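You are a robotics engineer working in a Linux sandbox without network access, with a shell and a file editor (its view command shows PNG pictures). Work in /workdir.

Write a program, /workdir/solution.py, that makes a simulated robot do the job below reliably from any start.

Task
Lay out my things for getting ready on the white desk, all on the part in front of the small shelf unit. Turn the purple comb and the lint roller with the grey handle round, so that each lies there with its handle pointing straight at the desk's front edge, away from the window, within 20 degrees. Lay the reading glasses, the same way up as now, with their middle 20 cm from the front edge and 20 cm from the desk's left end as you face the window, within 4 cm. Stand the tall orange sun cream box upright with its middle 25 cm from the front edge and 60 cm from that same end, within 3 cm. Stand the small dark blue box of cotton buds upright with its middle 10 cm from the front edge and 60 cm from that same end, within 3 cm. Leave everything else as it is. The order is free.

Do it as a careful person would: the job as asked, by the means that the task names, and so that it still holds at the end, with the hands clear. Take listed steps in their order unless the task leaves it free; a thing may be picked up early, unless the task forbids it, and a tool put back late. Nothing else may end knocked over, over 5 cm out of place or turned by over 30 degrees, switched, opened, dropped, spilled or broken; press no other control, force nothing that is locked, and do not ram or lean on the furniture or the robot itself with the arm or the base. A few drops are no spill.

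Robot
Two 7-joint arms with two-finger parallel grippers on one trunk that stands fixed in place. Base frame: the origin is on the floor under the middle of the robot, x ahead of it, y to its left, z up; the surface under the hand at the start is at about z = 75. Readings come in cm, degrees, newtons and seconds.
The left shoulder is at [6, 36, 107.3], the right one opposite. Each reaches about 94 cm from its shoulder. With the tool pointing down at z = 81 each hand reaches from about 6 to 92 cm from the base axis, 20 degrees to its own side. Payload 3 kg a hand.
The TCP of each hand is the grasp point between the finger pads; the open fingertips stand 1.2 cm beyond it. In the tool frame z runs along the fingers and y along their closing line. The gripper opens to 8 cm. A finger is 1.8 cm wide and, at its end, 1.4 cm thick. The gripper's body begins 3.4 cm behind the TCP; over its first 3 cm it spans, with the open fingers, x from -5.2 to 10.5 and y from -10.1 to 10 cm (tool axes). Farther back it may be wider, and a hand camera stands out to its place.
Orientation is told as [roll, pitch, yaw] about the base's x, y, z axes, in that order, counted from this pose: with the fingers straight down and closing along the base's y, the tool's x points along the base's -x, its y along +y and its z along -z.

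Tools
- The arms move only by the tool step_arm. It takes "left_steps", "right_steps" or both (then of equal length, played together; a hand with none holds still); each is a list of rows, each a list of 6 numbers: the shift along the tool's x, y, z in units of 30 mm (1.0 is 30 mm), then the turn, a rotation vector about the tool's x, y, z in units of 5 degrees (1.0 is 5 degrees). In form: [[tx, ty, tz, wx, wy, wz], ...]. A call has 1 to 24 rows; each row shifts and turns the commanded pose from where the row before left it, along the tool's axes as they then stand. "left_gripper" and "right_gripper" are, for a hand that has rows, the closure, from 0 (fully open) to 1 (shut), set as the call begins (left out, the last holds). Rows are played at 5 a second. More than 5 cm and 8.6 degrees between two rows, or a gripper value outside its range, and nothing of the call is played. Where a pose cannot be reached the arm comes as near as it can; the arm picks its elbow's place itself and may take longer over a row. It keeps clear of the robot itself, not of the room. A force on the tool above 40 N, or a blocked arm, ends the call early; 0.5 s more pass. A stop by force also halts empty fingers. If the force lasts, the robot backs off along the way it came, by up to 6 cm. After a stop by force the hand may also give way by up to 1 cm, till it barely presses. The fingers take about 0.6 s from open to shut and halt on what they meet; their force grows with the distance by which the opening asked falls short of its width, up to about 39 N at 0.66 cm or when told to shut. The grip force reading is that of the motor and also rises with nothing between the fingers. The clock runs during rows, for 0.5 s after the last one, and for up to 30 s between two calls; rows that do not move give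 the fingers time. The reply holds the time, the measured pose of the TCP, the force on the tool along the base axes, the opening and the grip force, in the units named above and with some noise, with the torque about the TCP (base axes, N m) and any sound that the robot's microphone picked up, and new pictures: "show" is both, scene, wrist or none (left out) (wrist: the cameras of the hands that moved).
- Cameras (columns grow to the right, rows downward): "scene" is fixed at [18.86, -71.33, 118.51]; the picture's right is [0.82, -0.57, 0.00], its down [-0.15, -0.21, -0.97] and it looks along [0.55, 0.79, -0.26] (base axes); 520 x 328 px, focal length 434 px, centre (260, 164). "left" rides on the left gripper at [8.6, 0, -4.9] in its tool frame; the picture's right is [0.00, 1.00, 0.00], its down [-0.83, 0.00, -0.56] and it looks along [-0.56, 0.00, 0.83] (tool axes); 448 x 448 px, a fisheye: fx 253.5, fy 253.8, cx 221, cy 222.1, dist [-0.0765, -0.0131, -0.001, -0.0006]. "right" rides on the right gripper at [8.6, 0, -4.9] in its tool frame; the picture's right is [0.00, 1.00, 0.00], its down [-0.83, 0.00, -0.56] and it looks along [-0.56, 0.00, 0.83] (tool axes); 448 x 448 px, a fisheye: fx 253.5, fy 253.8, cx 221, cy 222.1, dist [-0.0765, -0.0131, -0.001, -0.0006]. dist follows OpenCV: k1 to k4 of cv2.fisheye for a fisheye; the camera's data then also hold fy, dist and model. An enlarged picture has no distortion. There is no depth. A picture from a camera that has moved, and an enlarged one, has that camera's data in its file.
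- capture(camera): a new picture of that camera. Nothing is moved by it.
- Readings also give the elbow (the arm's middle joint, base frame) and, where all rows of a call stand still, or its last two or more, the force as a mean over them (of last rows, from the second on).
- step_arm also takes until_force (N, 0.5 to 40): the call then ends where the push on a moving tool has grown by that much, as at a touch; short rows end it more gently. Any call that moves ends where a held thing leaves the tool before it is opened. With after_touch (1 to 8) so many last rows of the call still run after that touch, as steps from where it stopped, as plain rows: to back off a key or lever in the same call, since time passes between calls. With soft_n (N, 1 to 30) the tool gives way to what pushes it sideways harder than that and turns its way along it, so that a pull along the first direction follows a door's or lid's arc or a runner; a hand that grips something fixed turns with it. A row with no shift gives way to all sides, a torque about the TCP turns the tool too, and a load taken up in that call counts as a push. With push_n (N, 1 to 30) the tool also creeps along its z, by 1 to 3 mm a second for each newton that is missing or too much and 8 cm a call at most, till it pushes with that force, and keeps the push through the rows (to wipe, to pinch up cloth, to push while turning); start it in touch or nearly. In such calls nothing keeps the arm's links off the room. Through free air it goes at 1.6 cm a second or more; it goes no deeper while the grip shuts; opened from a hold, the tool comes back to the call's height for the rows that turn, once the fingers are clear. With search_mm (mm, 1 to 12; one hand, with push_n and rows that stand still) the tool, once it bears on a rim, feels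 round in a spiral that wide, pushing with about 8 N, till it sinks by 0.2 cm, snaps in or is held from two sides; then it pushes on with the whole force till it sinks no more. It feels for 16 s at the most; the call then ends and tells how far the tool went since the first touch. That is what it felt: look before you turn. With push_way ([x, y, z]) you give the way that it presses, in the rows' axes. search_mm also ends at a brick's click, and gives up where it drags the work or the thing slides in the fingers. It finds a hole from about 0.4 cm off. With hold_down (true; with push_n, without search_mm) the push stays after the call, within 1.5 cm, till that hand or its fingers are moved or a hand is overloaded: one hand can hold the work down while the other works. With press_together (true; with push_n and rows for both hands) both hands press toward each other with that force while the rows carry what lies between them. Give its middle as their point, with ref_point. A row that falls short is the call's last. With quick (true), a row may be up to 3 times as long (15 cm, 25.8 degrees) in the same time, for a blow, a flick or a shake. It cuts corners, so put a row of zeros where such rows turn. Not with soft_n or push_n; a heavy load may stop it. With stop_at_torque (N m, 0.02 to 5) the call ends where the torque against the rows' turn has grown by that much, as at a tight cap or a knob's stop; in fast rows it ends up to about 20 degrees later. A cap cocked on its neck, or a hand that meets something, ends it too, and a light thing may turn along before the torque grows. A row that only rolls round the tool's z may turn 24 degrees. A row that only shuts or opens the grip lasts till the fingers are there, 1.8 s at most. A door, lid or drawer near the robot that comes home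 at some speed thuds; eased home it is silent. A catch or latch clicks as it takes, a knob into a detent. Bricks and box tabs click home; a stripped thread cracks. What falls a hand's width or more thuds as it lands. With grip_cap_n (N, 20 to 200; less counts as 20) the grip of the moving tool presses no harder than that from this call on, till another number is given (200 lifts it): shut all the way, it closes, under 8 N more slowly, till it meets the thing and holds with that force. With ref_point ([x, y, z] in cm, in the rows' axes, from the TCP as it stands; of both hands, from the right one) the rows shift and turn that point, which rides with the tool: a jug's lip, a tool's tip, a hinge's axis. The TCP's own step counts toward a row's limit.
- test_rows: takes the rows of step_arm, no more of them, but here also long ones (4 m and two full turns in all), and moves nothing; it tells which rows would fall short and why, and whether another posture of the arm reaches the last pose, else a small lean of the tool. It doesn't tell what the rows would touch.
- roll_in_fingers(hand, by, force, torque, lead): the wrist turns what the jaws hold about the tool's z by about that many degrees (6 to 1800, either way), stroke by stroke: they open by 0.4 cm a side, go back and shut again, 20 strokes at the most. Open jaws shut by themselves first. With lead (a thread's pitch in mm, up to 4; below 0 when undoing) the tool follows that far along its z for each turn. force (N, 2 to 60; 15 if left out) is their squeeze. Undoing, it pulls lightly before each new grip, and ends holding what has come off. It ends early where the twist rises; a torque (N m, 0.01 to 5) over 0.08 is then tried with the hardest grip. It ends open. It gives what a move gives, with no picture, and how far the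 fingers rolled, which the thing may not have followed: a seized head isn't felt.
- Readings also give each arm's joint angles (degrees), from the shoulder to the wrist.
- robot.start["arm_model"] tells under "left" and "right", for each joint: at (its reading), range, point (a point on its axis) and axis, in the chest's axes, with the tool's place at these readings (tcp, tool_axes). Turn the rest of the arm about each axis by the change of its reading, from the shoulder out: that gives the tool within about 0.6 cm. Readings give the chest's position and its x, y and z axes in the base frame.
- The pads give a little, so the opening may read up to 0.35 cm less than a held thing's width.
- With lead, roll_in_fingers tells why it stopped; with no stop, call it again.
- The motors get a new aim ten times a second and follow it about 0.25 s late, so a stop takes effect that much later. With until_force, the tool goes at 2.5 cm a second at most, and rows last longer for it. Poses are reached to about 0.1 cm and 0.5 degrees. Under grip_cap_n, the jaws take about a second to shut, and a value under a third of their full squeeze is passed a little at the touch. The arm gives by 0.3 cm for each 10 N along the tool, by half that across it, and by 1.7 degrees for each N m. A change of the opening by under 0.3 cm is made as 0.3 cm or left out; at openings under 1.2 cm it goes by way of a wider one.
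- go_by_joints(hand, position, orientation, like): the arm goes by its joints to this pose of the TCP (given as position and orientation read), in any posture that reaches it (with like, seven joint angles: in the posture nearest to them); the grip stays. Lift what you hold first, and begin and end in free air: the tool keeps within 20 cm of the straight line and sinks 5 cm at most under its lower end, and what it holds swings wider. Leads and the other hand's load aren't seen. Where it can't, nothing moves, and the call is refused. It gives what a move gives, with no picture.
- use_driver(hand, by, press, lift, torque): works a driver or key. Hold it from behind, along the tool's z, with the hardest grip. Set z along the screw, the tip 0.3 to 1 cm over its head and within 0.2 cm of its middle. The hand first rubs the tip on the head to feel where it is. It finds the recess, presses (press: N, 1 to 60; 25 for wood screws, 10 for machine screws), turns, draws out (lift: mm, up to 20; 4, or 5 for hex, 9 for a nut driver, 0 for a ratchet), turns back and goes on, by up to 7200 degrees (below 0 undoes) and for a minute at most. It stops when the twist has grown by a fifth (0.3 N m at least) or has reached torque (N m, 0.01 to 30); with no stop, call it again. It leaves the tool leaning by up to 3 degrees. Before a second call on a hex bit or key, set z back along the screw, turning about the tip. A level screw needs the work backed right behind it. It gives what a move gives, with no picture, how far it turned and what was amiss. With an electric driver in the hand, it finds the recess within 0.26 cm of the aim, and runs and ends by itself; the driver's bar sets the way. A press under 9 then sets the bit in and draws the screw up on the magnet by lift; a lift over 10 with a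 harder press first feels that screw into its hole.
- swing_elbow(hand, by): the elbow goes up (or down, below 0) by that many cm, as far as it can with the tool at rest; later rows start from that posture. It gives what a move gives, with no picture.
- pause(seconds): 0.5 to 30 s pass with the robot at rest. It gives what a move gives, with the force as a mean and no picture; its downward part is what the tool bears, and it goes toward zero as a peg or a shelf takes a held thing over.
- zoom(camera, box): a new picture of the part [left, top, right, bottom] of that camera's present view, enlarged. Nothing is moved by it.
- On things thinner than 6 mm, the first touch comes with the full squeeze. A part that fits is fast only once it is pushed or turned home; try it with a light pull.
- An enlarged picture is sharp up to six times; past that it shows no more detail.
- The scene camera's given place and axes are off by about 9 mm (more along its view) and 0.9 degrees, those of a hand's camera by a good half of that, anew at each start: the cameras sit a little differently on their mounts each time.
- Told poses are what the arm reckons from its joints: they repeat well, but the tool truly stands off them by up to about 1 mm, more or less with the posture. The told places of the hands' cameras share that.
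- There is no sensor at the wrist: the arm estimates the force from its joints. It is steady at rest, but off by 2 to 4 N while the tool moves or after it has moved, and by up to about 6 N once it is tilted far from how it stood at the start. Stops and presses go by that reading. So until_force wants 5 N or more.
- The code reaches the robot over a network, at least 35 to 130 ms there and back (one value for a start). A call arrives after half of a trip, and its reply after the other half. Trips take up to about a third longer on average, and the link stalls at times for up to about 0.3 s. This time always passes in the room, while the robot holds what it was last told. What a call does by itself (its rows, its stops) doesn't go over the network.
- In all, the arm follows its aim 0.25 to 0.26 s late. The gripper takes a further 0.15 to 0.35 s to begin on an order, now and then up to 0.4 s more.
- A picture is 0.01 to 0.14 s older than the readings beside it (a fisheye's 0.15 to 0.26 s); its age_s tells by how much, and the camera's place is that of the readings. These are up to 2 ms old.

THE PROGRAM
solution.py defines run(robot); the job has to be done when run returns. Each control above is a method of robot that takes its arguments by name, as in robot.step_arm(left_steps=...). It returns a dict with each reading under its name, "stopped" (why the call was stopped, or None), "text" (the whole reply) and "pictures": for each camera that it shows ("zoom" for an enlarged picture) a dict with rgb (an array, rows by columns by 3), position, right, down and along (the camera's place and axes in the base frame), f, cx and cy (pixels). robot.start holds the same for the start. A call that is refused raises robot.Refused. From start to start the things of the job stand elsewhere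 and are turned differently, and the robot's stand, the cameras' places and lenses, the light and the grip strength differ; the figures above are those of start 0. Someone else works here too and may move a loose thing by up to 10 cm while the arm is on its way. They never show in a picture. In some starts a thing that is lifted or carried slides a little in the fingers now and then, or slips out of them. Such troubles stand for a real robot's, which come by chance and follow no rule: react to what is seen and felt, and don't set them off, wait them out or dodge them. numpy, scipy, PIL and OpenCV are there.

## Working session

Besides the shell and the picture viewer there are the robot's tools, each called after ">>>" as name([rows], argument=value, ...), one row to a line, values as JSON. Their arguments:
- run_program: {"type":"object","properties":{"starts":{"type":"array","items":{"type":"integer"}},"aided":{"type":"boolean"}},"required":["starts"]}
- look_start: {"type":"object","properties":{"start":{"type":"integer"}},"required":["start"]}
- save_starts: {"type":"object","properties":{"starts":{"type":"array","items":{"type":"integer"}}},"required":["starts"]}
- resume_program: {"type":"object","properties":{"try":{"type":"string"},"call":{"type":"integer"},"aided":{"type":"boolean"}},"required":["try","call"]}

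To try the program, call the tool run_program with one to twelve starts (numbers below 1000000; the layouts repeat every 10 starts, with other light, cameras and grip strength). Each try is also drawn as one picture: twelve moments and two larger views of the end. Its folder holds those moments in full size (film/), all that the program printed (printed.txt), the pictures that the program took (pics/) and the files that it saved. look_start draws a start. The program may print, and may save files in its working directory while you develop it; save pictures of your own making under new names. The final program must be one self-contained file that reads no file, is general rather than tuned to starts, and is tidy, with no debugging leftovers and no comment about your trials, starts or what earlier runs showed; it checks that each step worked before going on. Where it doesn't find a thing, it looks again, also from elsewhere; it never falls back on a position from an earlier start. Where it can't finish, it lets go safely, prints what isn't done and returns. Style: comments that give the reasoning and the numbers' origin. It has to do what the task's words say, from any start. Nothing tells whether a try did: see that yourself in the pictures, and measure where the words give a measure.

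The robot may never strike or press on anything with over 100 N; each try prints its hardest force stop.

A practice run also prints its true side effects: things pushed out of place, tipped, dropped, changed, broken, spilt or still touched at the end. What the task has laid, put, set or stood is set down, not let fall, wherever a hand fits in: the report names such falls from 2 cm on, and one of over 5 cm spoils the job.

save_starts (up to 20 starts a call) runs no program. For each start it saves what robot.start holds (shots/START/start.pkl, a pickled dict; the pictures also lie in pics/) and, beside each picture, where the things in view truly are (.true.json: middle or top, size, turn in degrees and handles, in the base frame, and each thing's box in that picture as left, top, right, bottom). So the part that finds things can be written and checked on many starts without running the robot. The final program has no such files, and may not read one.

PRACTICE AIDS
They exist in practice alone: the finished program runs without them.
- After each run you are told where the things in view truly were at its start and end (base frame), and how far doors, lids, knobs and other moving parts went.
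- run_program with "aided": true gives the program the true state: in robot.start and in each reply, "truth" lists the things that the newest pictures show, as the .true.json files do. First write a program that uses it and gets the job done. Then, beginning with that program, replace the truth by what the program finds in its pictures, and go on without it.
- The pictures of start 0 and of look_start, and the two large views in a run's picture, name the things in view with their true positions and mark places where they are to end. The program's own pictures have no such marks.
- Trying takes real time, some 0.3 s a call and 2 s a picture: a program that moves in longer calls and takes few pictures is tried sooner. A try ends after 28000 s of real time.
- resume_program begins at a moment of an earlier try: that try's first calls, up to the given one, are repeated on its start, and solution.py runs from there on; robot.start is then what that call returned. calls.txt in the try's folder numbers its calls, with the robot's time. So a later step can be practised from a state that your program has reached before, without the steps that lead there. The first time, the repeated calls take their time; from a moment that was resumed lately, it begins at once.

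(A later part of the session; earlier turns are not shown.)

```bash
cd /workdir; mkdir -p view; python3 -c "
import pickle, json, cv2, numpy as np
for s in range(20):
    d=pickle.load(open(f'shots/{s}/start.pkl','rb'))
    th={}
    for c in ['scene','left','right']:
        for t in json.load(open(f'shots/{s}/pics/000_{c}.true.json'))['things']:
            th[t['name']]=t
    print('START',s, d['left_position'], d['right_position'], d['pictures']['scene']['position'], d['pictures']['scene']['along'],d['pictures']['scene']['f'], d['pictures']['left']['f'])
    for n in ['window desk top','purple comb','lint roller','reading glasses','orange sun cream box','blue cotton bud box','white compact','dark nail polish','grey notebook']:
        if n in th: print('   ',{k:v for k,v in th[n].items() if k not in ('box','tilt')})
"
```

```text
START 0 [48.33, 21.18, 118.12] [61.47, -22.14, 120.75] [ 18.86 -71.33 118.51] [ 0.5525  0.7916 -0.2611] 434.5 253.5
    {'name': 'window desk top', 'top': [68.5, 5.0, 75.0], 'size': [74.0, 30.0], 'yaw': -90.0}
    {'name': 'purple comb', 'centre': [63.9, 12.5, 75.2], 'size': [14.0, 2.4, 0.4], 'yaw': -36.0, 'foot_top_z': [75.0, 75.4]}
    {'name': 'lint roller', 'centre': [62.8, -6.5, 77.6], 'size': [21.7, 5.1, 5.1], 'yaw': 115.0, 'foot_top_z': [75.0, 80.1], 'handles': [[65.2, -11.6, 77.6]]}
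    {'name': 'reading glasses', 'centre': [85.2, 15.3, 103.9], 'size': [13.0, 2.3, 2.9], 'yaw': -60.0, 'foot_top_z': [102.5, 105.4]}
    {'name': 'orange sun cream box', 'centre': [91.3, 2.3, 97.5], 'size': [4.2, 2.8, 14.2], 'yaw': -90.0, 'foot_top_z': [90.4, 104.6]}
    {'name': 'blue cotton bud box', 'centre': [88.2, 1.4, 94.3], 'size': [7.2, 2.6, 7.8], 'yaw': -90.0, 'foot_top_z': [90.4, 98.2]}
    {'name': 'white compact', 'centre': [87.5, 12.7, 102.1], 'size': [7.8, 8.5, 0.7], 'yaw': -83.0, 'foot_top_z': [101.8, 102.5]}
    {'name': 'dark nail polish', 'centre': [88.7, -5.3, 93.2], 'size': [2.4, 2.4, 5.6], 'yaw': -90.0, 'foot_top_z': [90.4, 96.0]}
    {'name': 'grey notebook', 'centre': [91.9, -22.3, 90.6], 'size': [17.5, 12.2, 1.2], 'yaw': -90.0, 'foot_top_z': [90.0, 91.2]}
START 1 [34.53, 39.15, 127.18] [48.53, 0.79, 118.83] [ 77.98 -76.39 123.9 ] [-0.1595  0.9577 -0.2394] 450.6 253.5
    {'name': 'window desk top', 'top': [52.0, 52.0, 75.0], 'size': [74.0, 30.0], 'yaw': -45.0}
    {'name': 'purple comb', 'centre': [45.8, 54.4, 75.2], 'size': [14.0, 2.4, 0.4], 'yaw': -96.0, 'foot_top_z': [75.0, 75.4]}
    {'name': 'lint roller', 'centre': [55.2, 46.7, 77.6], 'size': [21.7, 5.1, 5.1], 'yaw': -135.0, 'foot_top_z': [75.0, 80.1], 'handles': [[59.1, 50.7, 77.6]]}
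    {'name': 'reading glasses', 'centre': [56.5, 71.1, 103.9], 'size': [13.0, 2.3, 2.9], 'yaw': -15.0, 'foot_top_z': [102.5, 105.4]}
    {'name': 'orange sun cream box', 'centre': [70.0, 66.1, 97.5], 'size': [4.2, 2.8, 14.2], 'yaw': -45.0, 'foot_top_z': [90.4, 104.6]}
    {'name': 'blue cotton bud box', 'centre': [68.4, 63.3, 94.3], 'size': [7.2, 2.6, 7.8], 'yaw': -45.0, 'foot_top_z': [90.4, 98.2]}
START 2 [60.85, 27.08, 122.85] [49.28, -18.41, 117.16] [-11.68  97.26 135.74] [ 0.5468 -0.7608 -0.3495] 450.6 253.5
    {'name': 'window desk top', 'top': [68.5, 0.0, 75.0], 'size': [74.0, 30.0], 'yaw': -90.0}
    {'name': 'purple comb', 'centre': [70.4, 6.5, 75.2], 'size': [14.0, 2.4, 0.4], 'yaw': -22.0, 'foot_top_z': [75.0, 75.4]}
    {'name': 'lint roller', 'centre': [67.7, -3.4, 77.6], 'size': [21.7, 5.1, 5.1], 'yaw': -163.0, 'foot_top_z': [75.0, 80.1], 'handles': [[73.1, -1.7, 77.6]]}
    {'name': 'reading glasses', 'centre': [85.2, 10.3, 103.9], 'size': [13.0, 2.3, 2.9], 'yaw': -60.0, 'foot_top_z': [102.5, 105.4]}
    {'name': 'orange sun cream box', 'centre': [91.3, -2.7, 97.5], 'size': [4.2, 2.8, 14.2], 'yaw': -90.0, 'foot_top_z': [90.4, 104.6]}
    {'name': 'blue cotton bud box', 'centre': [88.2, -3.6, 94.3], 'size': [7.2, 2.6, 7.8], 'yaw': -90.0, 'foot_top_z': [90.4, 98.2]}
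    {'name': 'white compact', 'centre': [87.4, 7.7, 102.1], 'size': [7.8, 8.5, 0.7], 'yaw': -83.0, 'foot_top_z': [101.8, 102.5]}
START 3 [62.33, 28.04, 125.33] [64.66, -22.55, 122.56] [ 26.68 -78.3  136.04] [ 0.3888  0.8137 -0.432 ] 363.2 253.5
    {'name': 'window desk top', 'top': [63.5, 0.0, 75.0], 'size': [74.0, 30.0], 'yaw': -90.0}
    {'name': 'purple comb', 'centre': [57.9, 9.0, 75.2], 'size': [14.0, 2.4, 0.4], 'yaw': -85.0, 'foot_top_z': [75.0, 75.4]}
    {'name': 'lint roller', 'centre': [57.3, -9.7, 77.6], 'size': [21.7, 5.1, 5.1], 'yaw': 28.0, 'foot_top_z': [75.0, 80.1], 'handles': [[52.3, -12.4, 77.6]]}
    {'name': 'reading glasses', 'centre': [80.2, 10.3, 103.9], 'size': [13.0, 2.3, 2.9], 'yaw': -60.0, 'foot_top_z': [102.5, 105.4]}
    {'name': 'orange sun cream box', 'centre': [86.2, -2.7, 97.5], 'size': [4.2, 2.8, 14.2], 'yaw': -90.0, 'foot_top_z': [90.4, 104.6]}
    {'name': 'blue cotton bud box', 'centre': [83.1, -3.6, 94.3], 'size': [7.2, 2.6, 7.8], 'yaw': -90.0, 'foot_top_z': [90.4, 98.2]}
    {'name': 'white compact', 'centre': [82.5, 7.7, 102.1], 'size': [7.8, 8.5, 0.7], 'yaw': -83.0, 'foot_top_z': [101.8, 102.5]}
START 4 [58.29, 31.15, 118.5] [52.82, -20.49, 119.31] [  5.47 -62.32 122.01] [ 0.6831  0.6714 -0.2873] 450.6 253.5
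    {'name': 'window desk top', 'top': [68.5, 5.0, 75.0], 'size': [74.0, 30.0], 'yaw': -90.0}
    {'name': 'purple comb', 'centre': [65.0, 13.0, 75.2], 'size': [14.0, 2.4, 0.4], 'yaw': 0.0, 'foot_top_z': [75.0, 75.4]}
    {'name': 'lint roller', 'centre': [60.6, 2.4, 77.6], 'size': [21.7, 5.1, 5.1], 'yaw': -145.0, 'foot_top_z': [75.0, 80.1], 'handles': [[65.2, 5.6, 77.6]]}
    {'name': 'reading glasses', 'centre': [85.2, 15.3, 103.9], 'size': [13.0, 2.3, 2.9], 'yaw': -60.0, 'foot_top_z': [102.5, 105.4]}
    {'name': 'orange sun cream box', 'centre': [91.3, 2.3, 97.5], 'size': [4.2, 2.8, 14.2], 'yaw': -90.0, 'foot_top_z': [90.4, 104.6]}
    {'name': 'blue cotton bud box', 'centre': [88.2, 1.4, 94.3], 'size': [7.2, 2.6, 7.8], 'yaw': -90.0, 'foot_top_z': [90.4, 98.2]}
    {'name': 'white compact', 'centre': [87.5, 12.7, 102.1], 'size': [7.8, 8.5, 0.7], 'yaw': -83.0, 'foot_top_z': [101.8, 102.5]}
START 5 [46.85, 12.56, 126.66] [46.69, -22.26, 118.89] [  8.77  60.97 136.56] [ 0.5374 -0.7031 -0.4658] 313.7 253.5
    {'name': 'window desk top', 'top': [68.5, -5.0, 75.0], 'size': [74.0, 30.0], 'yaw': -90.0}
    {'name': 'purple comb', 'centre': [66.0, 2.1, 75.2], 'size': [14.0, 2.4, 0.4], 'yaw': 25.0, 'foot_top_z': [75.0, 75.4]}
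    {'name': 'lint roller', 'centre': [69.7, -15.7, 77.6], 'size': [21.7, 5.1, 5.1], 'yaw': 122.0, 'foot_top_z': [75.0, 80.1], 'handles': [[72.7, -20.5, 77.6]]}
    {'name': 'reading glasses', 'centre': [85.2, 5.3, 103.9], 'size': [13.0, 2.3, 2.9], 'yaw': -60.0, 'foot_top_z': [102.5, 105.4]}
    {'name': 'orange sun cream box', 'centre': [91.2, -7.7, 97.5], 'size': [4.2, 2.8, 14.2], 'yaw': -90.0, 'foot_top_z': [90.4, 104.6]}
    {'name': 'blue cotton bud box', 'centre': [88.1, -8.6, 94.3], 'size': [7.2, 2.6, 7.8], 'yaw': -90.0, 'foot_top_z': [90.4, 98.2]}
START 6 [53.61, 11.48, 118.04] [54.8, -34.23, 126.86] [  9.22 -75.86 127.04] [ 0.6223  0.7212 -0.3042] 425.2 253.5
    {'name': 'window desk top', 'top': [68.5, -5.0, 75.0], 'size': [74.0, 30.0], 'yaw': -90.0}
    {'name': 'purple comb', 'centre': [62.0, 4.8, 75.2], 'size': [14.0, 2.4, 0.4], 'yaw': 32.0, 'foot_top_z': [75.0, 75.4]}
    {'name': 'lint roller', 'centre': [62.8, -9.8, 77.6], 'size': [21.7, 5.1, 5.1], 'yaw': -147.0, 'foot_top_z': [75.0, 80.1], 'handles': [[67.5, -6.7, 77.6]]}
    {'name': 'reading glasses', 'centre': [85.2, 5.3, 103.9], 'size': [13.0, 2.3, 2.9], 'yaw': -60.0, 'foot_top_z': [102.5, 105.4]}
    {'name': 'orange sun cream box', 'centre': [91.3, -7.7, 97.5], 'size': [4.2, 2.8, 14.2], 'yaw': -90.0, 'foot_top_z': [90.4, 104.6]}
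    {'name': 'blue cotton bud box', 'centre': [88.2, -8.6, 94.3], 'size': [7.2, 2.6, 7.8], 'yaw': -90.0, 'foot_top_z': [90.4, 98.2]}
    {'name': 'white compact', 'centre': [87.4, 2.7, 102.1], 'size': [7.8, 8.5, 0.7], 'yaw': -83.0, 'foot_top_z': [101.8, 102.5]}
START 7 [61.98, 21.02, 121.11] [46.14, -26.07, 121.81] [ 16.25 -77.52 119.56] [ 0.5284  0.8052 -0.2691] 418.7 253.5
    {'name': 'window desk top', 'top': [63.5, 0.0, 75.0], 'size': [74.0, 30.0], 'yaw': -90.0}
    {'name': 'purple comb', 'centre': [60.0, 8.0, 75.2], 'size': [14.0, 2.4, 0.4], 'yaw': 0.0, 'foot_top_z': [75.0, 75.4]}
    {'name': 'lint roller', 'centre': [63.3, -3.7, 77.6], 'size': [21.7, 5.1, 5.1], 'yaw': -48.0, 'foot_top_z': [75.0, 80.1], 'handles': [[59.5, 0.5, 77.6]]}
    {'name': 'reading glasses', 'centre': [80.2, 10.3, 103.9], 'size': [13.0, 2.3, 2.9], 'yaw': -60.0, 'foot_top_z': [102.5, 105.4]}
    {'name': 'orange sun cream box', 'centre': [86.3, -2.7, 97.5], 'size': [4.2, 2.8, 14.2], 'yaw': -90.0, 'foot_top_z': [90.4, 104.6]}
    {'name': 'blue cotton bud box', 'centre': [83.2, -3.6, 94.3], 'size': [7.2, 2.6, 7.8], 'yaw': -90.0, 'foot_top_z': [90.4, 98.2]}
    {'name': 'white compact', 'centre': [82.4, 7.7, 102.1], 'size': [7.8, 8.5, 0.7], 'yaw': -83.0, 'foot_top_z': [101.8, 102.5]}
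START 8 [51.0, 17.1, 123.79] [49.96, -26.44, 120.38] [  2.63 -68.38 122.76] [ 0.6553  0.7033 -0.2758] 445.7 253.5
    {'name': 'window desk top', 'top': [63.5, 0.0, 75.0], 'size': [74.0, 30.0], 'yaw': -90.0}
    {'name': 'purple comb', 'centre': [55.5, 10.1, 75.2], 'size': [14.0, 2.4, 0.4], 'yaw': 154.0, 'foot_top_z': [75.0, 75.4]}
    {'name': 'lint roller', 'centre': [62.0, -6.0, 77.6], 'size': [21.7, 5.1, 5.1], 'yaw': 180.0, 'foot_top_z': [75.0, 80.1], 'handles': [[67.6, -6.0, 77.6]]}
    {'name': 'reading glasses', 'centre': [80.2, 10.3, 103.9], 'size': [13.0, 2.3, 2.9], 'yaw': -60.0, 'foot_top_z': [102.5, 105.4]}
    {'name': 'orange sun cream box', 'centre': [86.2, -2.7, 97.5], 'size': [4.2, 2.8, 14.2], 'yaw': -90.0, 'foot_top_z': [90.4, 104.6]}
    {'name': 'blue cotton bud box', 'centre': [83.1, -3.6, 94.3], 'size': [7.2, 2.6, 7.8], 'yaw': -90.0, 'foot_top_z': [90.4, 98.2]}
    {'name': 'white compact', 'centre': [82.5, 7.7, 102.1], 'size': [7.8, 8.5, 0.7], 'yaw': -83.0, 'foot_top_z': [101.8, 102.5]}
START 9 [61.3, 17.48, 118.29] [55.72, -30.2, 123.28] [ 35.95 -91.69 117.19] [ 0.2921  0.9213 -0.2568] 363.3 253.5
    {'name': 'window desk top', 'top': [63.5, -5.0, 75.0], 'size': [74.0, 30.0], 'yaw': -90.0}
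    {'name': 'purple comb', 'centre': [62.2, 2.0, 75.2], 'size': [14.0, 2.4, 0.4], 'yaw': 58.0, 'foot_top_z': [75.0, 75.4]}
    {'name': 'lint roller', 'centre': [63.7, -12.4, 77.6], 'size': [21.7, 5.1, 5.1], 'yaw': -176.0, 'foot_top_z': [75.0, 80.1], 'handles': [[69.3, -12.0, 77.6]]}
    {'name': 'reading glasses', 'centre': [80.2, 5.3, 103.9], 'size': [13.0, 2.3, 2.9], 'yaw': -60.0, 'foot_top_z': [102.5, 105.4]}
    {'name': 'orange sun cream box', 'centre': [86.3, -7.7, 97.5], 'size': [4.2, 2.8, 14.2], 'yaw': -90.0, 'foot_top_z': [90.4, 104.6]}
    {'name': 'blue cotton bud box', 'centre': [83.2, -8.6, 94.3], 'size': [7.2, 2.6, 7.8], 'yaw': -90.0, 'foot_top_z': [90.4, 98.2]}
    {'name': 'white compact', 'centre': [82.4, 2.7, 102.1], 'size': [7.8, 8.5, 0.7], 'yaw': -83.0, 'foot_top_z': [101.8, 102.5]}
START 10 [46.84, 22.94, 127.17] [53.12, -18.73, 127.83] [ -8.32 101.46 143.84] [ 0.5218 -0.7579 -0.3915] 450.6 253.5
    {'name': 'window desk top', 'top': [68.5, 5.0, 75.0], 'size': [74.0, 30.0], 'yaw': -90.0}
    {'name': 'purple comb', 'centre': [63.9, 12.5, 75.2], 'size': [14.0, 2.4, 0.4], 'yaw': -36.0, 'foot_top_z': [75.0, 75.4]}
    {'name': 'lint roller', 'centre': [62.8, -6.5, 77.6], 'size': [21.7, 5.1, 5.1], 'yaw': 115.0, 'foot_top_z': [75.0, 80.1], 'handles': [[65.2, -11.6, 77.6]]}
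    {'name': 'reading glasses', 'centre': [85.2, 15.3, 103.9], 'size': [13.0, 2.3, 2.9], 'yaw': -60.0, 'foot_top_z': [102.5, 105.4]}
    {'name': 'orange sun cream box', 'centre': [91.3, 2.3, 97.5], 'size': [4.2, 2.8, 14.2], 'yaw': -90.0, 'foot_top_z': [90.4, 104.6]}
    {'name': 'blue cotton bud box', 'centre': [88.2, 1.4, 94.3], 'size': [7.2, 2.6, 7.8], 'yaw': -90.0, 'foot_top_z': [90.4, 98.2]}
START 11 [34.58, 49.95, 125.66] [48.08, 6.37, 123.66] [-34.33  80.81 128.2 ] [ 0.8279 -0.3823 -0.4105] 326.3 253.5
    {'name': 'window desk top', 'top': [52.0, 52.0, 75.0], 'size': [74.0, 30.0], 'yaw': -45.0}
    {'name': 'purple comb', 'centre': [45.8, 54.4, 75.2], 'size': [14.0, 2.4, 0.4], 'yaw': -96.0, 'foot_top_z': [75.0, 75.4]}
    {'name': 'lint roller', 'centre': [55.2, 46.7, 77.6], 'size': [21.7, 5.1, 5.1], 'yaw': -135.0, 'foot_top_z': [75.0, 80.1], 'handles': [[59.1, 50.7, 77.6]]}
    {'name': 'reading glasses', 'centre': [56.5, 71.1, 103.9], 'size': [13.0, 2.3, 2.9], 'yaw': -15.0, 'foot_top_z': [102.5, 105.4]}
    {'name': 'orange sun cream box', 'centre': [70.0, 66.1, 97.5], 'size': [4.2, 2.8, 14.2], 'yaw': -45.0, 'foot_top_z': [90.4, 104.6]}
    {'name': 'blue cotton bud box', 'centre': [68.4, 63.3, 94.3], 'size': [7.2, 2.6, 7.8], 'yaw': -45.0, 'foot_top_z': [90.4, 98.2]}
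    {'name': 'white compact', 'centre': [59.9, 70.8, 102.1], 'size': [7.8, 8.5, 0.7], 'yaw': -38.0, 'foot_top_z': [101.8, 102.5]}
START 12 [49.56, 19.63, 125.62] [47.4, -23.51, 117.45] [ 43.4  -83.98 136.36] [ 0.2413  0.8667 -0.4367] 333.7 253.5
    {'name': 'window desk top', 'top': [68.5, 0.0, 75.0], 'size': [74.0, 30.0], 'yaw': -90.0}
    {'name': 'purple comb', 'centre': [70.4, 6.5, 75.2], 'size': [14.0, 2.4, 0.4], 'yaw': -22.0, 'foot_top_z': [75.0, 75.4]}
    {'name': 'lint roller', 'centre': [67.7, -3.4, 77.6], 'size': [21.7, 5.1, 5.1], 'yaw': -163.0, 'foot_top_z': [75.0, 80.1], 'handles': [[73.1, -1.7, 77.6]]}
    {'name': 'reading glasses', 'centre': [85.2, 10.3, 103.9], 'size': [13.0, 2.3, 2.9], 'yaw': -60.0, 'foot_top_z': [102.5, 105.4]}
    {'name': 'orange sun cream box', 'centre': [91.2, -2.7, 97.5], 'size': [4.2, 2.8, 14.2], 'yaw': -90.0, 'foot_top_z': [90.4, 104.6]}
    {'name': 'blue cotton bud box', 'centre': [88.1, -3.6, 94.3], 'size': [7.2, 2.6, 7.8], 'yaw': -90.0, 'foot_top_z': [90.4, 98.2]}
START 13 [45.74, 16.18, 127.83] [60.32, -30.23, 119.14] [ 28.55 -86.44 115.37] [ 0.3775  0.8925 -0.2469] 420.2 253.5
    {'name': 'window desk top', 'top': [63.5, 0.0, 75.0], 'size': [74.0, 30.0], 'yaw': -90.0}
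    {'name': 'purple comb', 'centre': [57.9, 9.0, 75.2], 'size': [14.0, 2.4, 0.4], 'yaw': -85.0, 'foot_top_z': [75.0, 75.4]}
    {'name': 'lint roller', 'centre': [57.3, -9.7, 77.6], 'size': [21.7, 5.1, 5.1], 'yaw': 28.0, 'foot_top_z': [75.0, 80.1], 'handles': [[52.3, -12.4, 77.6]]}
    {'name': 'reading glasses', 'centre': [80.2, 10.3, 103.9], 'size': [13.0, 2.3, 2.9], 'yaw': -60.0, 'foot_top_z': [102.5, 105.4]}
    {'name': 'orange sun cream box', 'centre': [86.2, -2.7, 97.5], 'size': [4.2, 2.8, 14.2], 'yaw': -90.0, 'foot_top_z': [90.4, 104.6]}
    {'name': 'blue cotton bud box', 'centre': [83.1, -3.6, 94.3], 'size': [7.2, 2.6, 7.8], 'yaw': -90.0, 'foot_top_z': [90.4, 98.2]}
    {'name': 'dark nail polish', 'centre': [83.7, -10.3, 93.2], 'size': [2.4, 2.4, 5.6], 'yaw': -90.0, 'foot_top_z': [90.4, 96.0]}
    {'name': 'grey notebook', 'centre': [86.9, -27.3, 90.6], 'size': [17.5, 12.2, 1.2], 'yaw': -90.0, 'foot_top_z': [90.0, 91.2]}
START 14 [57.35, 22.95, 124.44] [57.58, -25.3, 125.31] [ 22.89 -76.43 121.87] [ 0.4728  0.8388 -0.2702] 392.1 253.5
    {'name': 'window desk top', 'top': [68.5, 5.0, 75.0], 'size': [74.0, 30.0], 'yaw': -90.0}
    {'name': 'purple comb', 'centre': [65.0, 13.0, 75.2], 'size': [14.0, 2.4, 0.4], 'yaw': 0.0, 'foot_top_z': [75.0, 75.4]}
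    {'name': 'lint roller', 'centre': [60.6, 2.4, 77.6], 'size': [21.7, 5.1, 5.1], 'yaw': -145.0, 'foot_top_z': [75.0, 80.1], 'handles': [[65.2, 5.6, 77.6]]}
    {'name': 'reading glasses', 'centre': [85.2, 15.3, 103.9], 'size': [13.0, 2.3, 2.9], 'yaw': -60.0, 'foot_top_z': [102.5, 105.4]}
    {'name': 'orange sun cream box', 'centre': [91.3, 2.3, 97.5], 'size': [4.2, 2.8, 14.2], 'yaw': -90.0, 'foot_top_z': [90.4, 104.6]}
    {'name': 'blue cotton bud box', 'centre': [88.2, 1.4, 94.3], 'size': [7.2, 2.6, 7.8], 'yaw': -90.0, 'foot_top_z': [90.4, 98.2]}
    {'name': 'white compact', 'centre': [87.4, 12.7, 102.1], 'size': [7.8, 8.5, 0.7], 'yaw': -83.0, 'foot_top_z': [101.8, 102.5]}
START 15 [52.38, 16.51, 125.14] [53.72, -29.51, 121.17] [   4.27 -113.34  134.19] [ 0.5214  0.8026 -0.2899] 450.6 253.5
    {'name': 'window desk top', 'top': [68.5, -5.0, 75.0], 'size': [74.0, 30.0], 'yaw': -90.0}
    {'name': 'purple comb', 'centre': [66.0, 2.1, 75.2], 'size': [14.0, 2.4, 0.4], 'yaw': 25.0, 'foot_top_z': [75.0, 75.4]}
    {'name': 'lint roller', 'centre': [69.7, -15.7, 77.6], 'size': [21.7, 5.1, 5.1], 'yaw': 122.0, 'foot_top_z': [75.0, 80.1], 'handles': [[72.7, -20.5, 77.6]]}
    {'name': 'reading glasses', 'centre': [85.2, 5.3, 103.9], 'size': [13.0, 2.3, 2.9], 'yaw': -60.0, 'foot_top_z': [102.5, 105.4]}
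    {'name': 'orange sun cream box', 'centre': [91.3, -7.7, 97.5], 'size': [4.2, 2.8, 14.2], 'yaw': -90.0, 'foot_top_z': [90.4, 104.6]}
    {'name': 'blue cotton bud box', 'centre': [88.2, -8.6, 94.3], 'size': [7.2, 2.6, 7.8], 'yaw': -90.0, 'foot_top_z': [90.4, 98.2]}
    {'name': 'white compact', 'centre': [87.4, 2.7, 102.1], 'size': [7.8, 8.5, 0.7], 'yaw': -83.0, 'foot_top_z': [101.8, 102.5]}
START 16 [51.17, 16.99, 126.38] [59.28, -31.28, 123.69] [ -15.83 -144.23  150.85] [ 0.4921  0.8116 -0.3149] 450.6 253.5
    {'name': 'window desk top', 'top': [68.5, -5.0, 75.0], 'size': [74.0, 30.0], 'yaw': -90.0}
    {'name': 'purple comb', 'centre': [62.0, 4.8, 75.2], 'size': [14.0, 2.4, 0.4], 'yaw': 32.0, 'foot_top_z': [75.0, 75.4]}
    {'name': 'lint roller', 'centre': [62.8, -9.8, 77.6], 'size': [21.7, 5.1, 5.1], 'yaw': -147.0, 'foot_top_z': [75.0, 80.1], 'handles': [[67.5, -6.8, 77.6]]}
    {'name': 'reading glasses', 'centre': [85.2, 5.3, 103.9], 'size': [13.0, 2.3, 2.9], 'yaw': -60.0, 'foot_top_z': [102.5, 105.4]}
    {'name': 'orange sun cream box', 'centre': [91.2, -7.7, 97.5], 'size': [4.2, 2.8, 14.2], 'yaw': -90.0, 'foot_top_z': [90.4, 104.6]}
    {'name': 'blue cotton bud box', 'centre': [88.1, -8.6, 94.3], 'size': [7.2, 2.6, 7.8], 'yaw': -90.0, 'foot_top_z': [90.4, 98.2]}
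START 17 [50.47, 25.63, 124.98] [60.08, -27.03, 122.72] [-17.28 -96.17 130.92] [ 0.6438  0.7205 -0.2577] 450.6 253.5
    {'name': 'window desk top', 'top': [63.5, 0.0, 75.0], 'size': [74.0, 30.0], 'yaw': -90.0}
    {'name': 'purple comb', 'centre': [60.0, 8.0, 75.2], 'size': [14.0, 2.4, 0.4], 'yaw': 0.0, 'foot_top_z': [75.0, 75.4]}
    {'name': 'lint roller', 'centre': [63.3, -3.7, 77.6], 'size': [21.7, 5.1, 5.1], 'yaw': -48.0, 'foot_top_z': [75.0, 80.1], 'handles': [[59.5, 0.5, 77.6]]}
    {'name': 'reading glasses', 'centre': [80.2, 10.3, 103.9], 'size': [13.0, 2.3, 2.9], 'yaw': -60.0, 'foot_top_z': [102.5, 105.4]}
    {'name': 'orange sun cream box', 'centre': [86.3, -2.7, 97.5], 'size': [4.2, 2.8, 14.2], 'yaw': -90.0, 'foot_top_z': [90.4, 104.6]}
    {'name': 'blue cotton bud box', 'centre': [83.2, -3.6, 94.3], 'size': [7.2, 2.6, 7.8], 'yaw': -90.0, 'foot_top_z': [90.4, 98.2]}
    {'name': 'dark nail polish', 'centre': [83.7, -10.3, 93.2], 'size': [2.4, 2.4, 5.6], 'yaw': -90.0, 'foot_top_z': [90.4, 96.0]}
    {'name': 'grey notebook', 'centre': [86.9, -27.3, 90.6], 'size': [17.5, 12.2, 1.2], 'yaw': -90.0, 'foot_top_z': [90.0, 91.2]}
START 18 [49.62, 15.38, 122.04] [47.72, -26.24, 127.63] [ 21.64 -82.99 119.23] [ 0.4512  0.8639 -0.2238] 356.3 253.5
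    {'name': 'window desk top', 'top': [63.5, 0.0, 75.0], 'size': [74.0, 30.0], 'yaw': -90.0}
    {'name': 'purple comb', 'centre': [55.5, 10.1, 75.2], 'size': [14.0, 2.4, 0.4], 'yaw': 154.0, 'foot_top_z': [75.0, 75.4]}
    {'name': 'lint roller', 'centre': [62.0, -6.0, 77.6], 'size': [21.7, 5.1, 5.1], 'yaw': 180.0, 'foot_top_z': [75.0, 80.1], 'handles': [[67.6, -6.0, 77.6]]}
    {'name': 'reading glasses', 'centre': [80.2, 10.3, 103.9], 'size': [13.0, 2.3, 2.9], 'yaw': -60.0, 'foot_top_z': [102.5, 105.4]}
    {'name': 'orange sun cream box', 'centre': [86.2, -2.7, 97.5], 'size': [4.2, 2.8, 14.2], 'yaw': -90.0, 'foot_top_z': [90.4, 104.6]}
    {'name': 'blue cotton bud box', 'centre': [83.1, -3.6, 94.3], 'size': [7.2, 2.6, 7.8], 'yaw': -90.0, 'foot_top_z': [90.4, 98.2]}
    {'name': 'white compact', 'centre': [82.5, 7.7, 102.1], 'size': [7.8, 8.5, 0.7], 'yaw': -83.0, 'foot_top_z': [101.8, 102.5]}
START 19 [45.96, 15.45, 127.84] [56.77, -35.93, 117.69] [ 18.53 -82.91 130.67] [ 0.5074  0.7856 -0.354 ] 385.1 253.5
    {'name': 'window desk top', 'top': [63.5, -5.0, 75.0], 'size': [74.0, 30.0], 'yaw': -90.0}
    {'name': 'purple comb', 'centre': [62.2, 2.0, 75.2], 'size': [14.0, 2.4, 0.4], 'yaw': 58.0, 'foot_top_z': [75.0, 75.4]}
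    {'name': 'lint roller', 'centre': [63.7, -12.4, 77.6], 'size': [21.7, 5.1, 5.1], 'yaw': -176.0, 'foot_top_z': [75.0, 80.1], 'handles': [[69.3, -12.0, 77.6]]}
    {'name': 'reading glasses', 'centre': [80.2, 5.3, 103.9], 'size': [13.0, 2.3, 2.9], 'yaw': -60.0, 'foot_top_z': [102.5, 105.4]}
    {'name': 'orange sun cream box', 'centre': [86.3, -7.7, 97.5], 'size': [4.2, 2.8, 14.2], 'yaw': -90.0, 'foot_top_z': [90.4, 104.6]}
    {'name': 'blue cotton bud box', 'centre': [83.2, -8.6, 94.3], 'size': [7.2, 2.6, 7.8], 'yaw': -90.0, 'foot_top_z': [90.4, 98.2]}
    {'name': 'dark nail polish', 'centre': [83.7, -15.3, 93.2], 'size': [2.4, 2.4, 5.6], 'yaw': -90.0, 'foot_top_z': [90.4, 96.0]}
    {'name': 'grey notebook', 'centre': [86.9, -32.3, 90.6], 'size': [17.5, 12.2, 1.2], 'yaw': -90.0, 'foot_top_z': [90.0, 91.2]}
```

```bash
cd /workdir; python3 -c "
import pickle, json, cv2, numpy as np
ims=[]
for s in range(10):
    d=pickle.load(open(f'shots/{s}/start.pkl','rb'))
    ims.append(d['pictures']['scene']['rgb'][:,:,::-1])
ims+= [ims[0]*0]*2
cv2.imwrite('view/scenes.png',np.vstack([np.hstack(ims[i*3:i*3+3]) for i in range(4)]))
d=pickle.load(open(f'shots/0/start.pkl','rb'))
cv2.imwrite('view/s0.png',cv2.resize(d['pictures']['scene']['rgb'][:,:,::-1],None,fx=3,fy=3,interpolation=cv2.INTER_CUBIC))
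"
```

```text
(no output)
```

View /workdir/view/scenes.png

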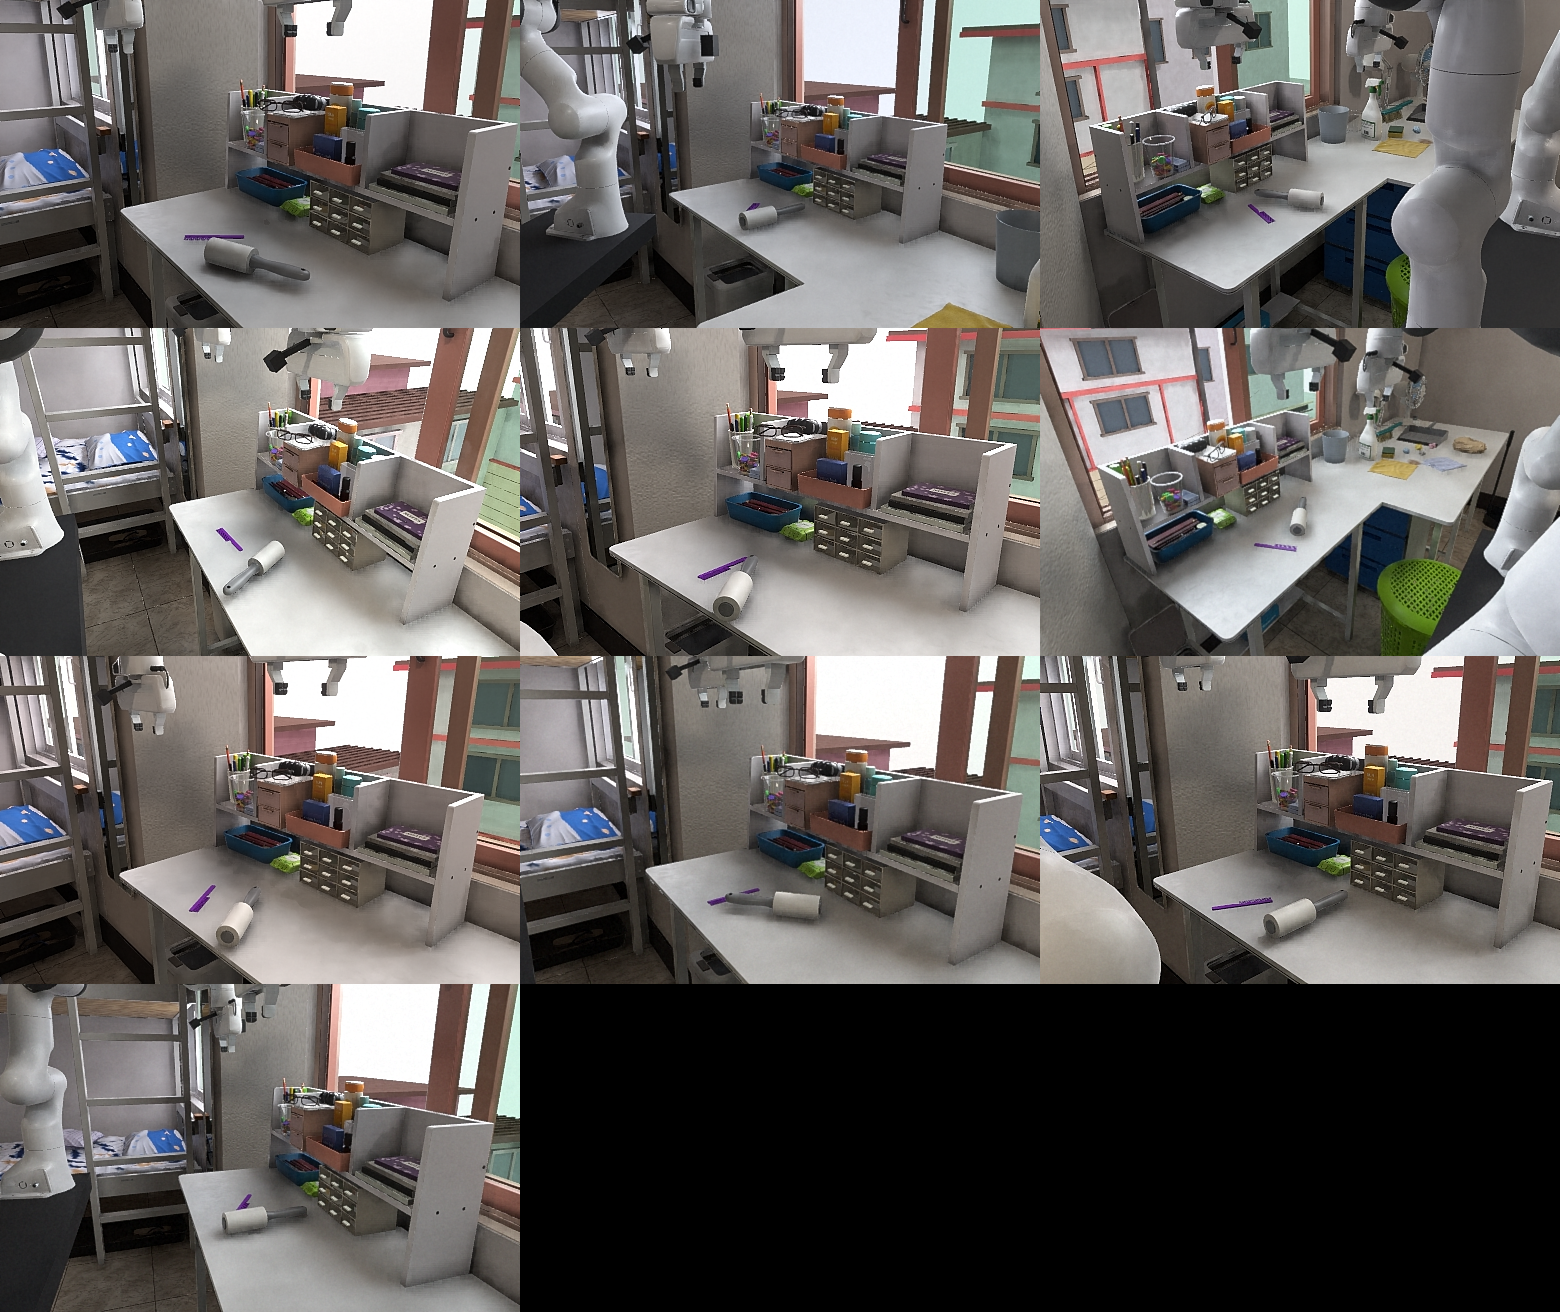

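View /workdir/view/s0.png

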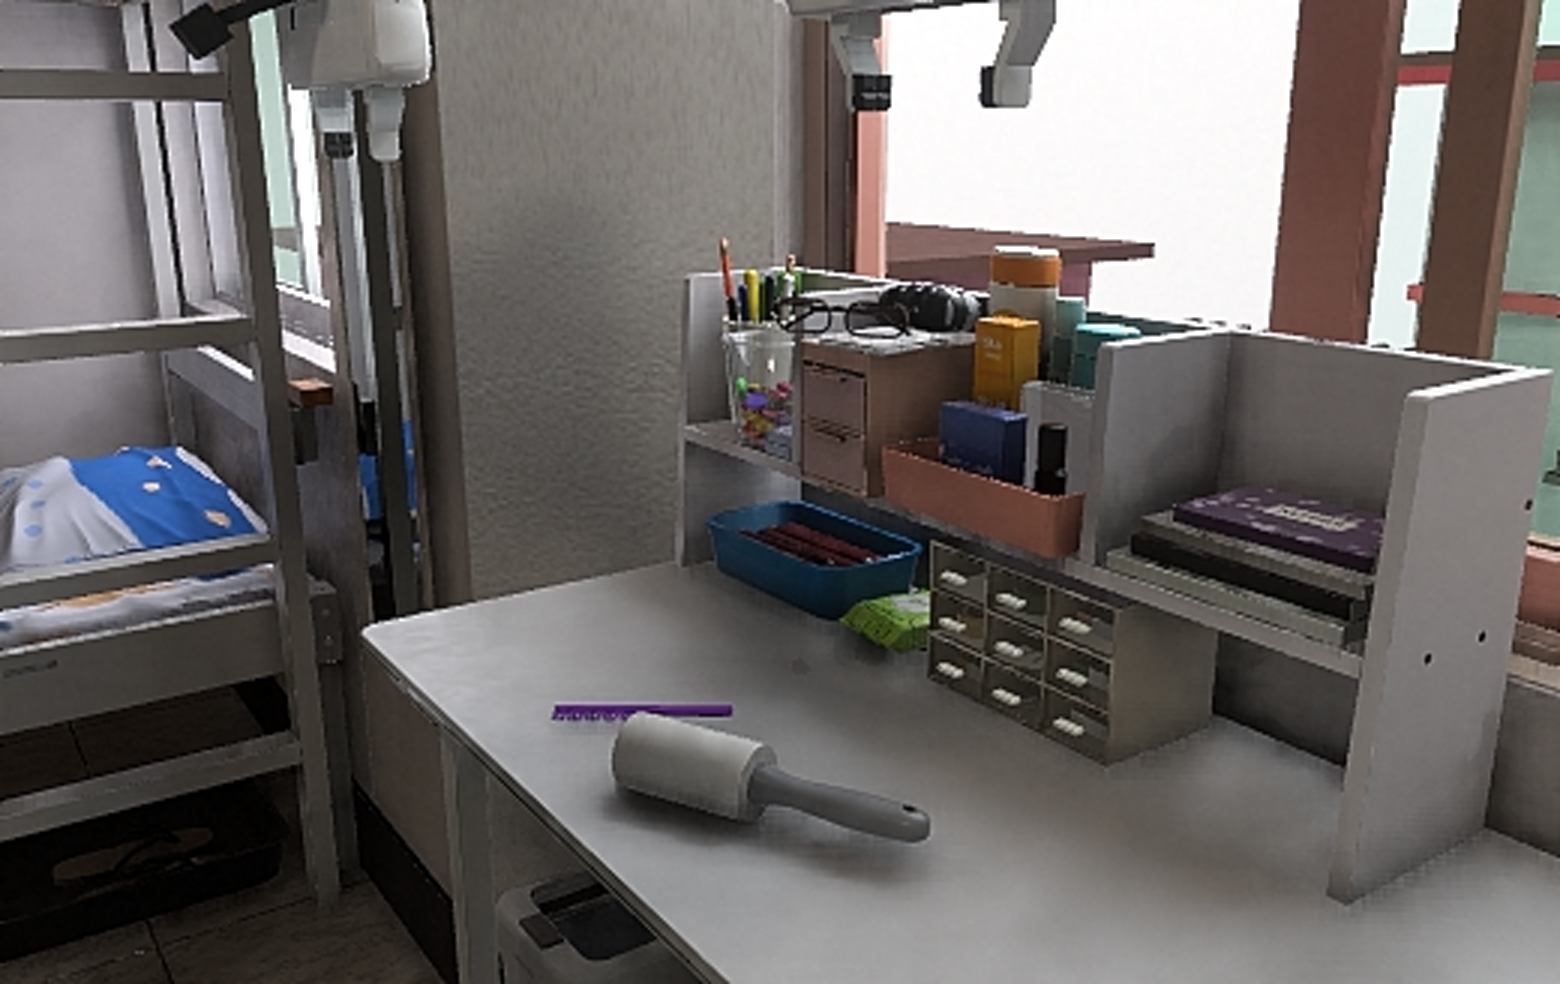

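```bash
cd /workdir; python3 -c "
import pickle, json, cv2, numpy as np
ims=[]
for s in [0,1,2,3,5,11]:
    d=pickle.load(open(f'shots/{s}/start.pkl','rb'))
    ims.append(d['pictures']['left']['rgb'][::-1,::-1,::-1])
    ims.append(d['pictures']['right']['rgb'][::-1,::-1,::-1])
cv2.imwrite('view/wr.png',np.vstack([np.hstack(ims[i*4:i*4+4]) for i in range(3)]))
"
```

```text
(no output)
```

View /workdir/view/wr.png

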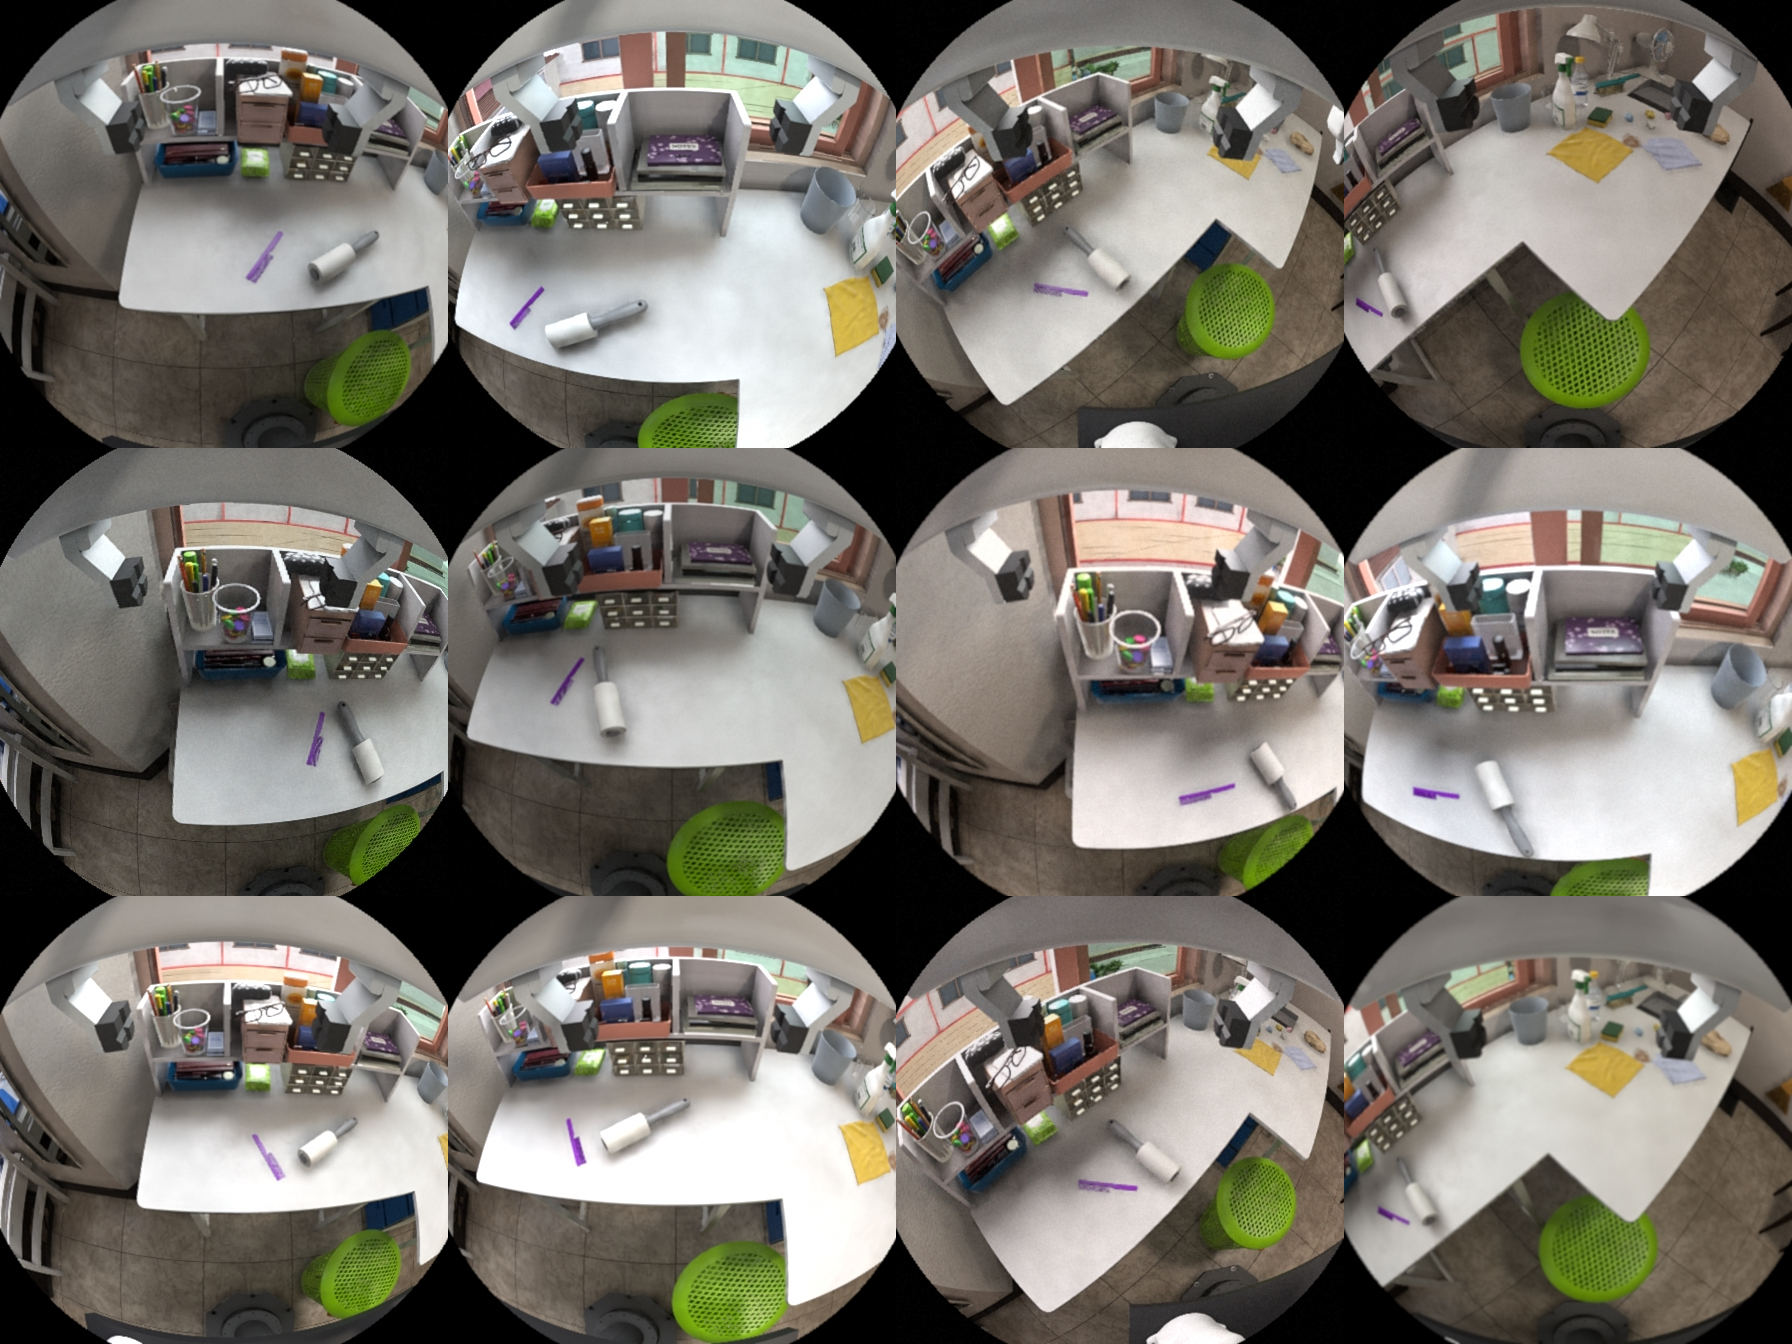

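```bash
mkdir -p /workdir/dev; cd /workdir; cat > dev/base.py <<'EOF'
import numpy as np, cv2, pickle, time
from scipy.spatial.transform import Rotation as Rot
R0 = np.diag([-1.0, 1.0, -1.0])
def rpy_to_R(o): return Rot.from_euler('xyz', o, degrees=True).as_matrix() @ R0
def R_to_rpy(R): return Rot.from_matrix(R @ R0).as_euler('xyz', degrees=True)
def unit(v): v=np.asarray(v,float); return v/np.linalg.norm(v)
def Rz(a): return Rot.from_euler('z',a,degrees=True).as_matrix()
def Ry(a): return Rot.from_euler('y',a,degrees=True).as_matrix()
def Rx(a): return Rot.from_euler('x',a,degrees=True).as_matrix()
CAM_P=np.array([8.6,0,-4.9]); CAM_R=np.array([[0,1,0],[-0.827,0,-0.562],[-0.562,0,0.827]]).T
class Bot:
    def __init__(s, robot):
        s.r=robot; s.last=robot.start; s.n=0
    def pose(s,h): return np.array(s.last[h+'_position']), rpy_to_R(s.last[h+'_orientation'])
    def rows(s,h,p,R,lin=2.5,ang=7.0):
        p0,Ra=s.pose(h)
        rv=Rot.from_matrix(Ra.T@R).as_rotvec()
        n=max(1,int(np.ceil(max(np.linalg.norm(p-p0)/lin,np.degrees(np.linalg.norm(rv))/ang))))
        out=[]
        for i in range(n):
            Ri=Ra@Rot.from_rotvec(rv*i/n).as_matrix()
            out.append(list(Ri.T@(p-p0)/n/3)+list(np.degrees(rv)/n/5))
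        return [[float(x) for x in r] for r in out]
    def move(s,h,p,R,lin=3.5,ang=7.5,**kw):
        rows=s.rows(h,np.asarray(p,float),R,lin,ang)
        for i in range(0,len(rows),24):
            s.last=s.r.step_arm(**{h+'_steps':rows[i:i+24]},**kw)
            if s.last['stopped']: print('stopped',s.last['stopped']); break
        pp,RR=s.pose(h)
        print('move',h,np.round(p,1),'err',np.round(pp-p,2),round(np.degrees(Rot.from_matrix(RR.T@R).magnitude()),2),s.last[h+'_joint angles'])
        return s.last
    def snap(s,h,tag,box=None):
        r=s.r.capture(camera=h) if box is None else s.r.zoom(camera=h,box=box)
        pic=r['pictures'][h if box is None else 'zoom']
        pickle.dump(dict(pic=pic,state={k:v for k,v in s.last.items() if k not in('pictures','text')},truth=r.get('truth')),open(f'{s.n:03d}_{tag}.pkl','wb')); s.n+=1
        return r
def tool_for_cam(c,target,up=(0,0,1),flip=False):
    a=unit(np.asarray(target,float)-c); r=unit(np.cross(a,up))
    if not flip: r=-r
    d=np.cross(a,r)
    Rc=np.array([r,d,a]).T
    R=Rc@np.linalg.inv(CAM_R); u,_,vt=np.linalg.svd(R); R=u@vt
    return np.asarray(c)-R@CAM_P,R
EOF
cat dev/base.py > solution.py; cat >> solution.py <<'EOF'
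def run(robot):
    b=Bot(robot)
    print(robot.start.keys()); print(robot.start.get('truth'))
    def W(u,v,z): return np.array([46.8+u,39-v,z])
    h='left'
    b.move('right',np.array([45,-40,122.]),R0)
    first=True
    for c,t in [((10,42,112),(37,42,98)),((14,42,100),(37,42,98)),((12,28,108),(37,38,99)),((14,56,106),(37,42,98)),((20,42,122),(37,42,99)),((28,38,128),(37,38,99)),((24,26,124),(34,30,103))]:
        p,R=tool_for_cam(W(*c),W(*t))
        b.move(h,p,R)
        r=b.snap(h,'full')
        if first: print(r['text'], r.keys())
        r=b.snap(h,'zoom',[104,104,344,344])
        if first: print(r['text'], {k:(v.shape if k=='rgb' else v) for k,v in r['pictures']['zoom'].items()})
        first=False
    r=b.snap('scene','scene')
EOF
```

```text
(no output)
```

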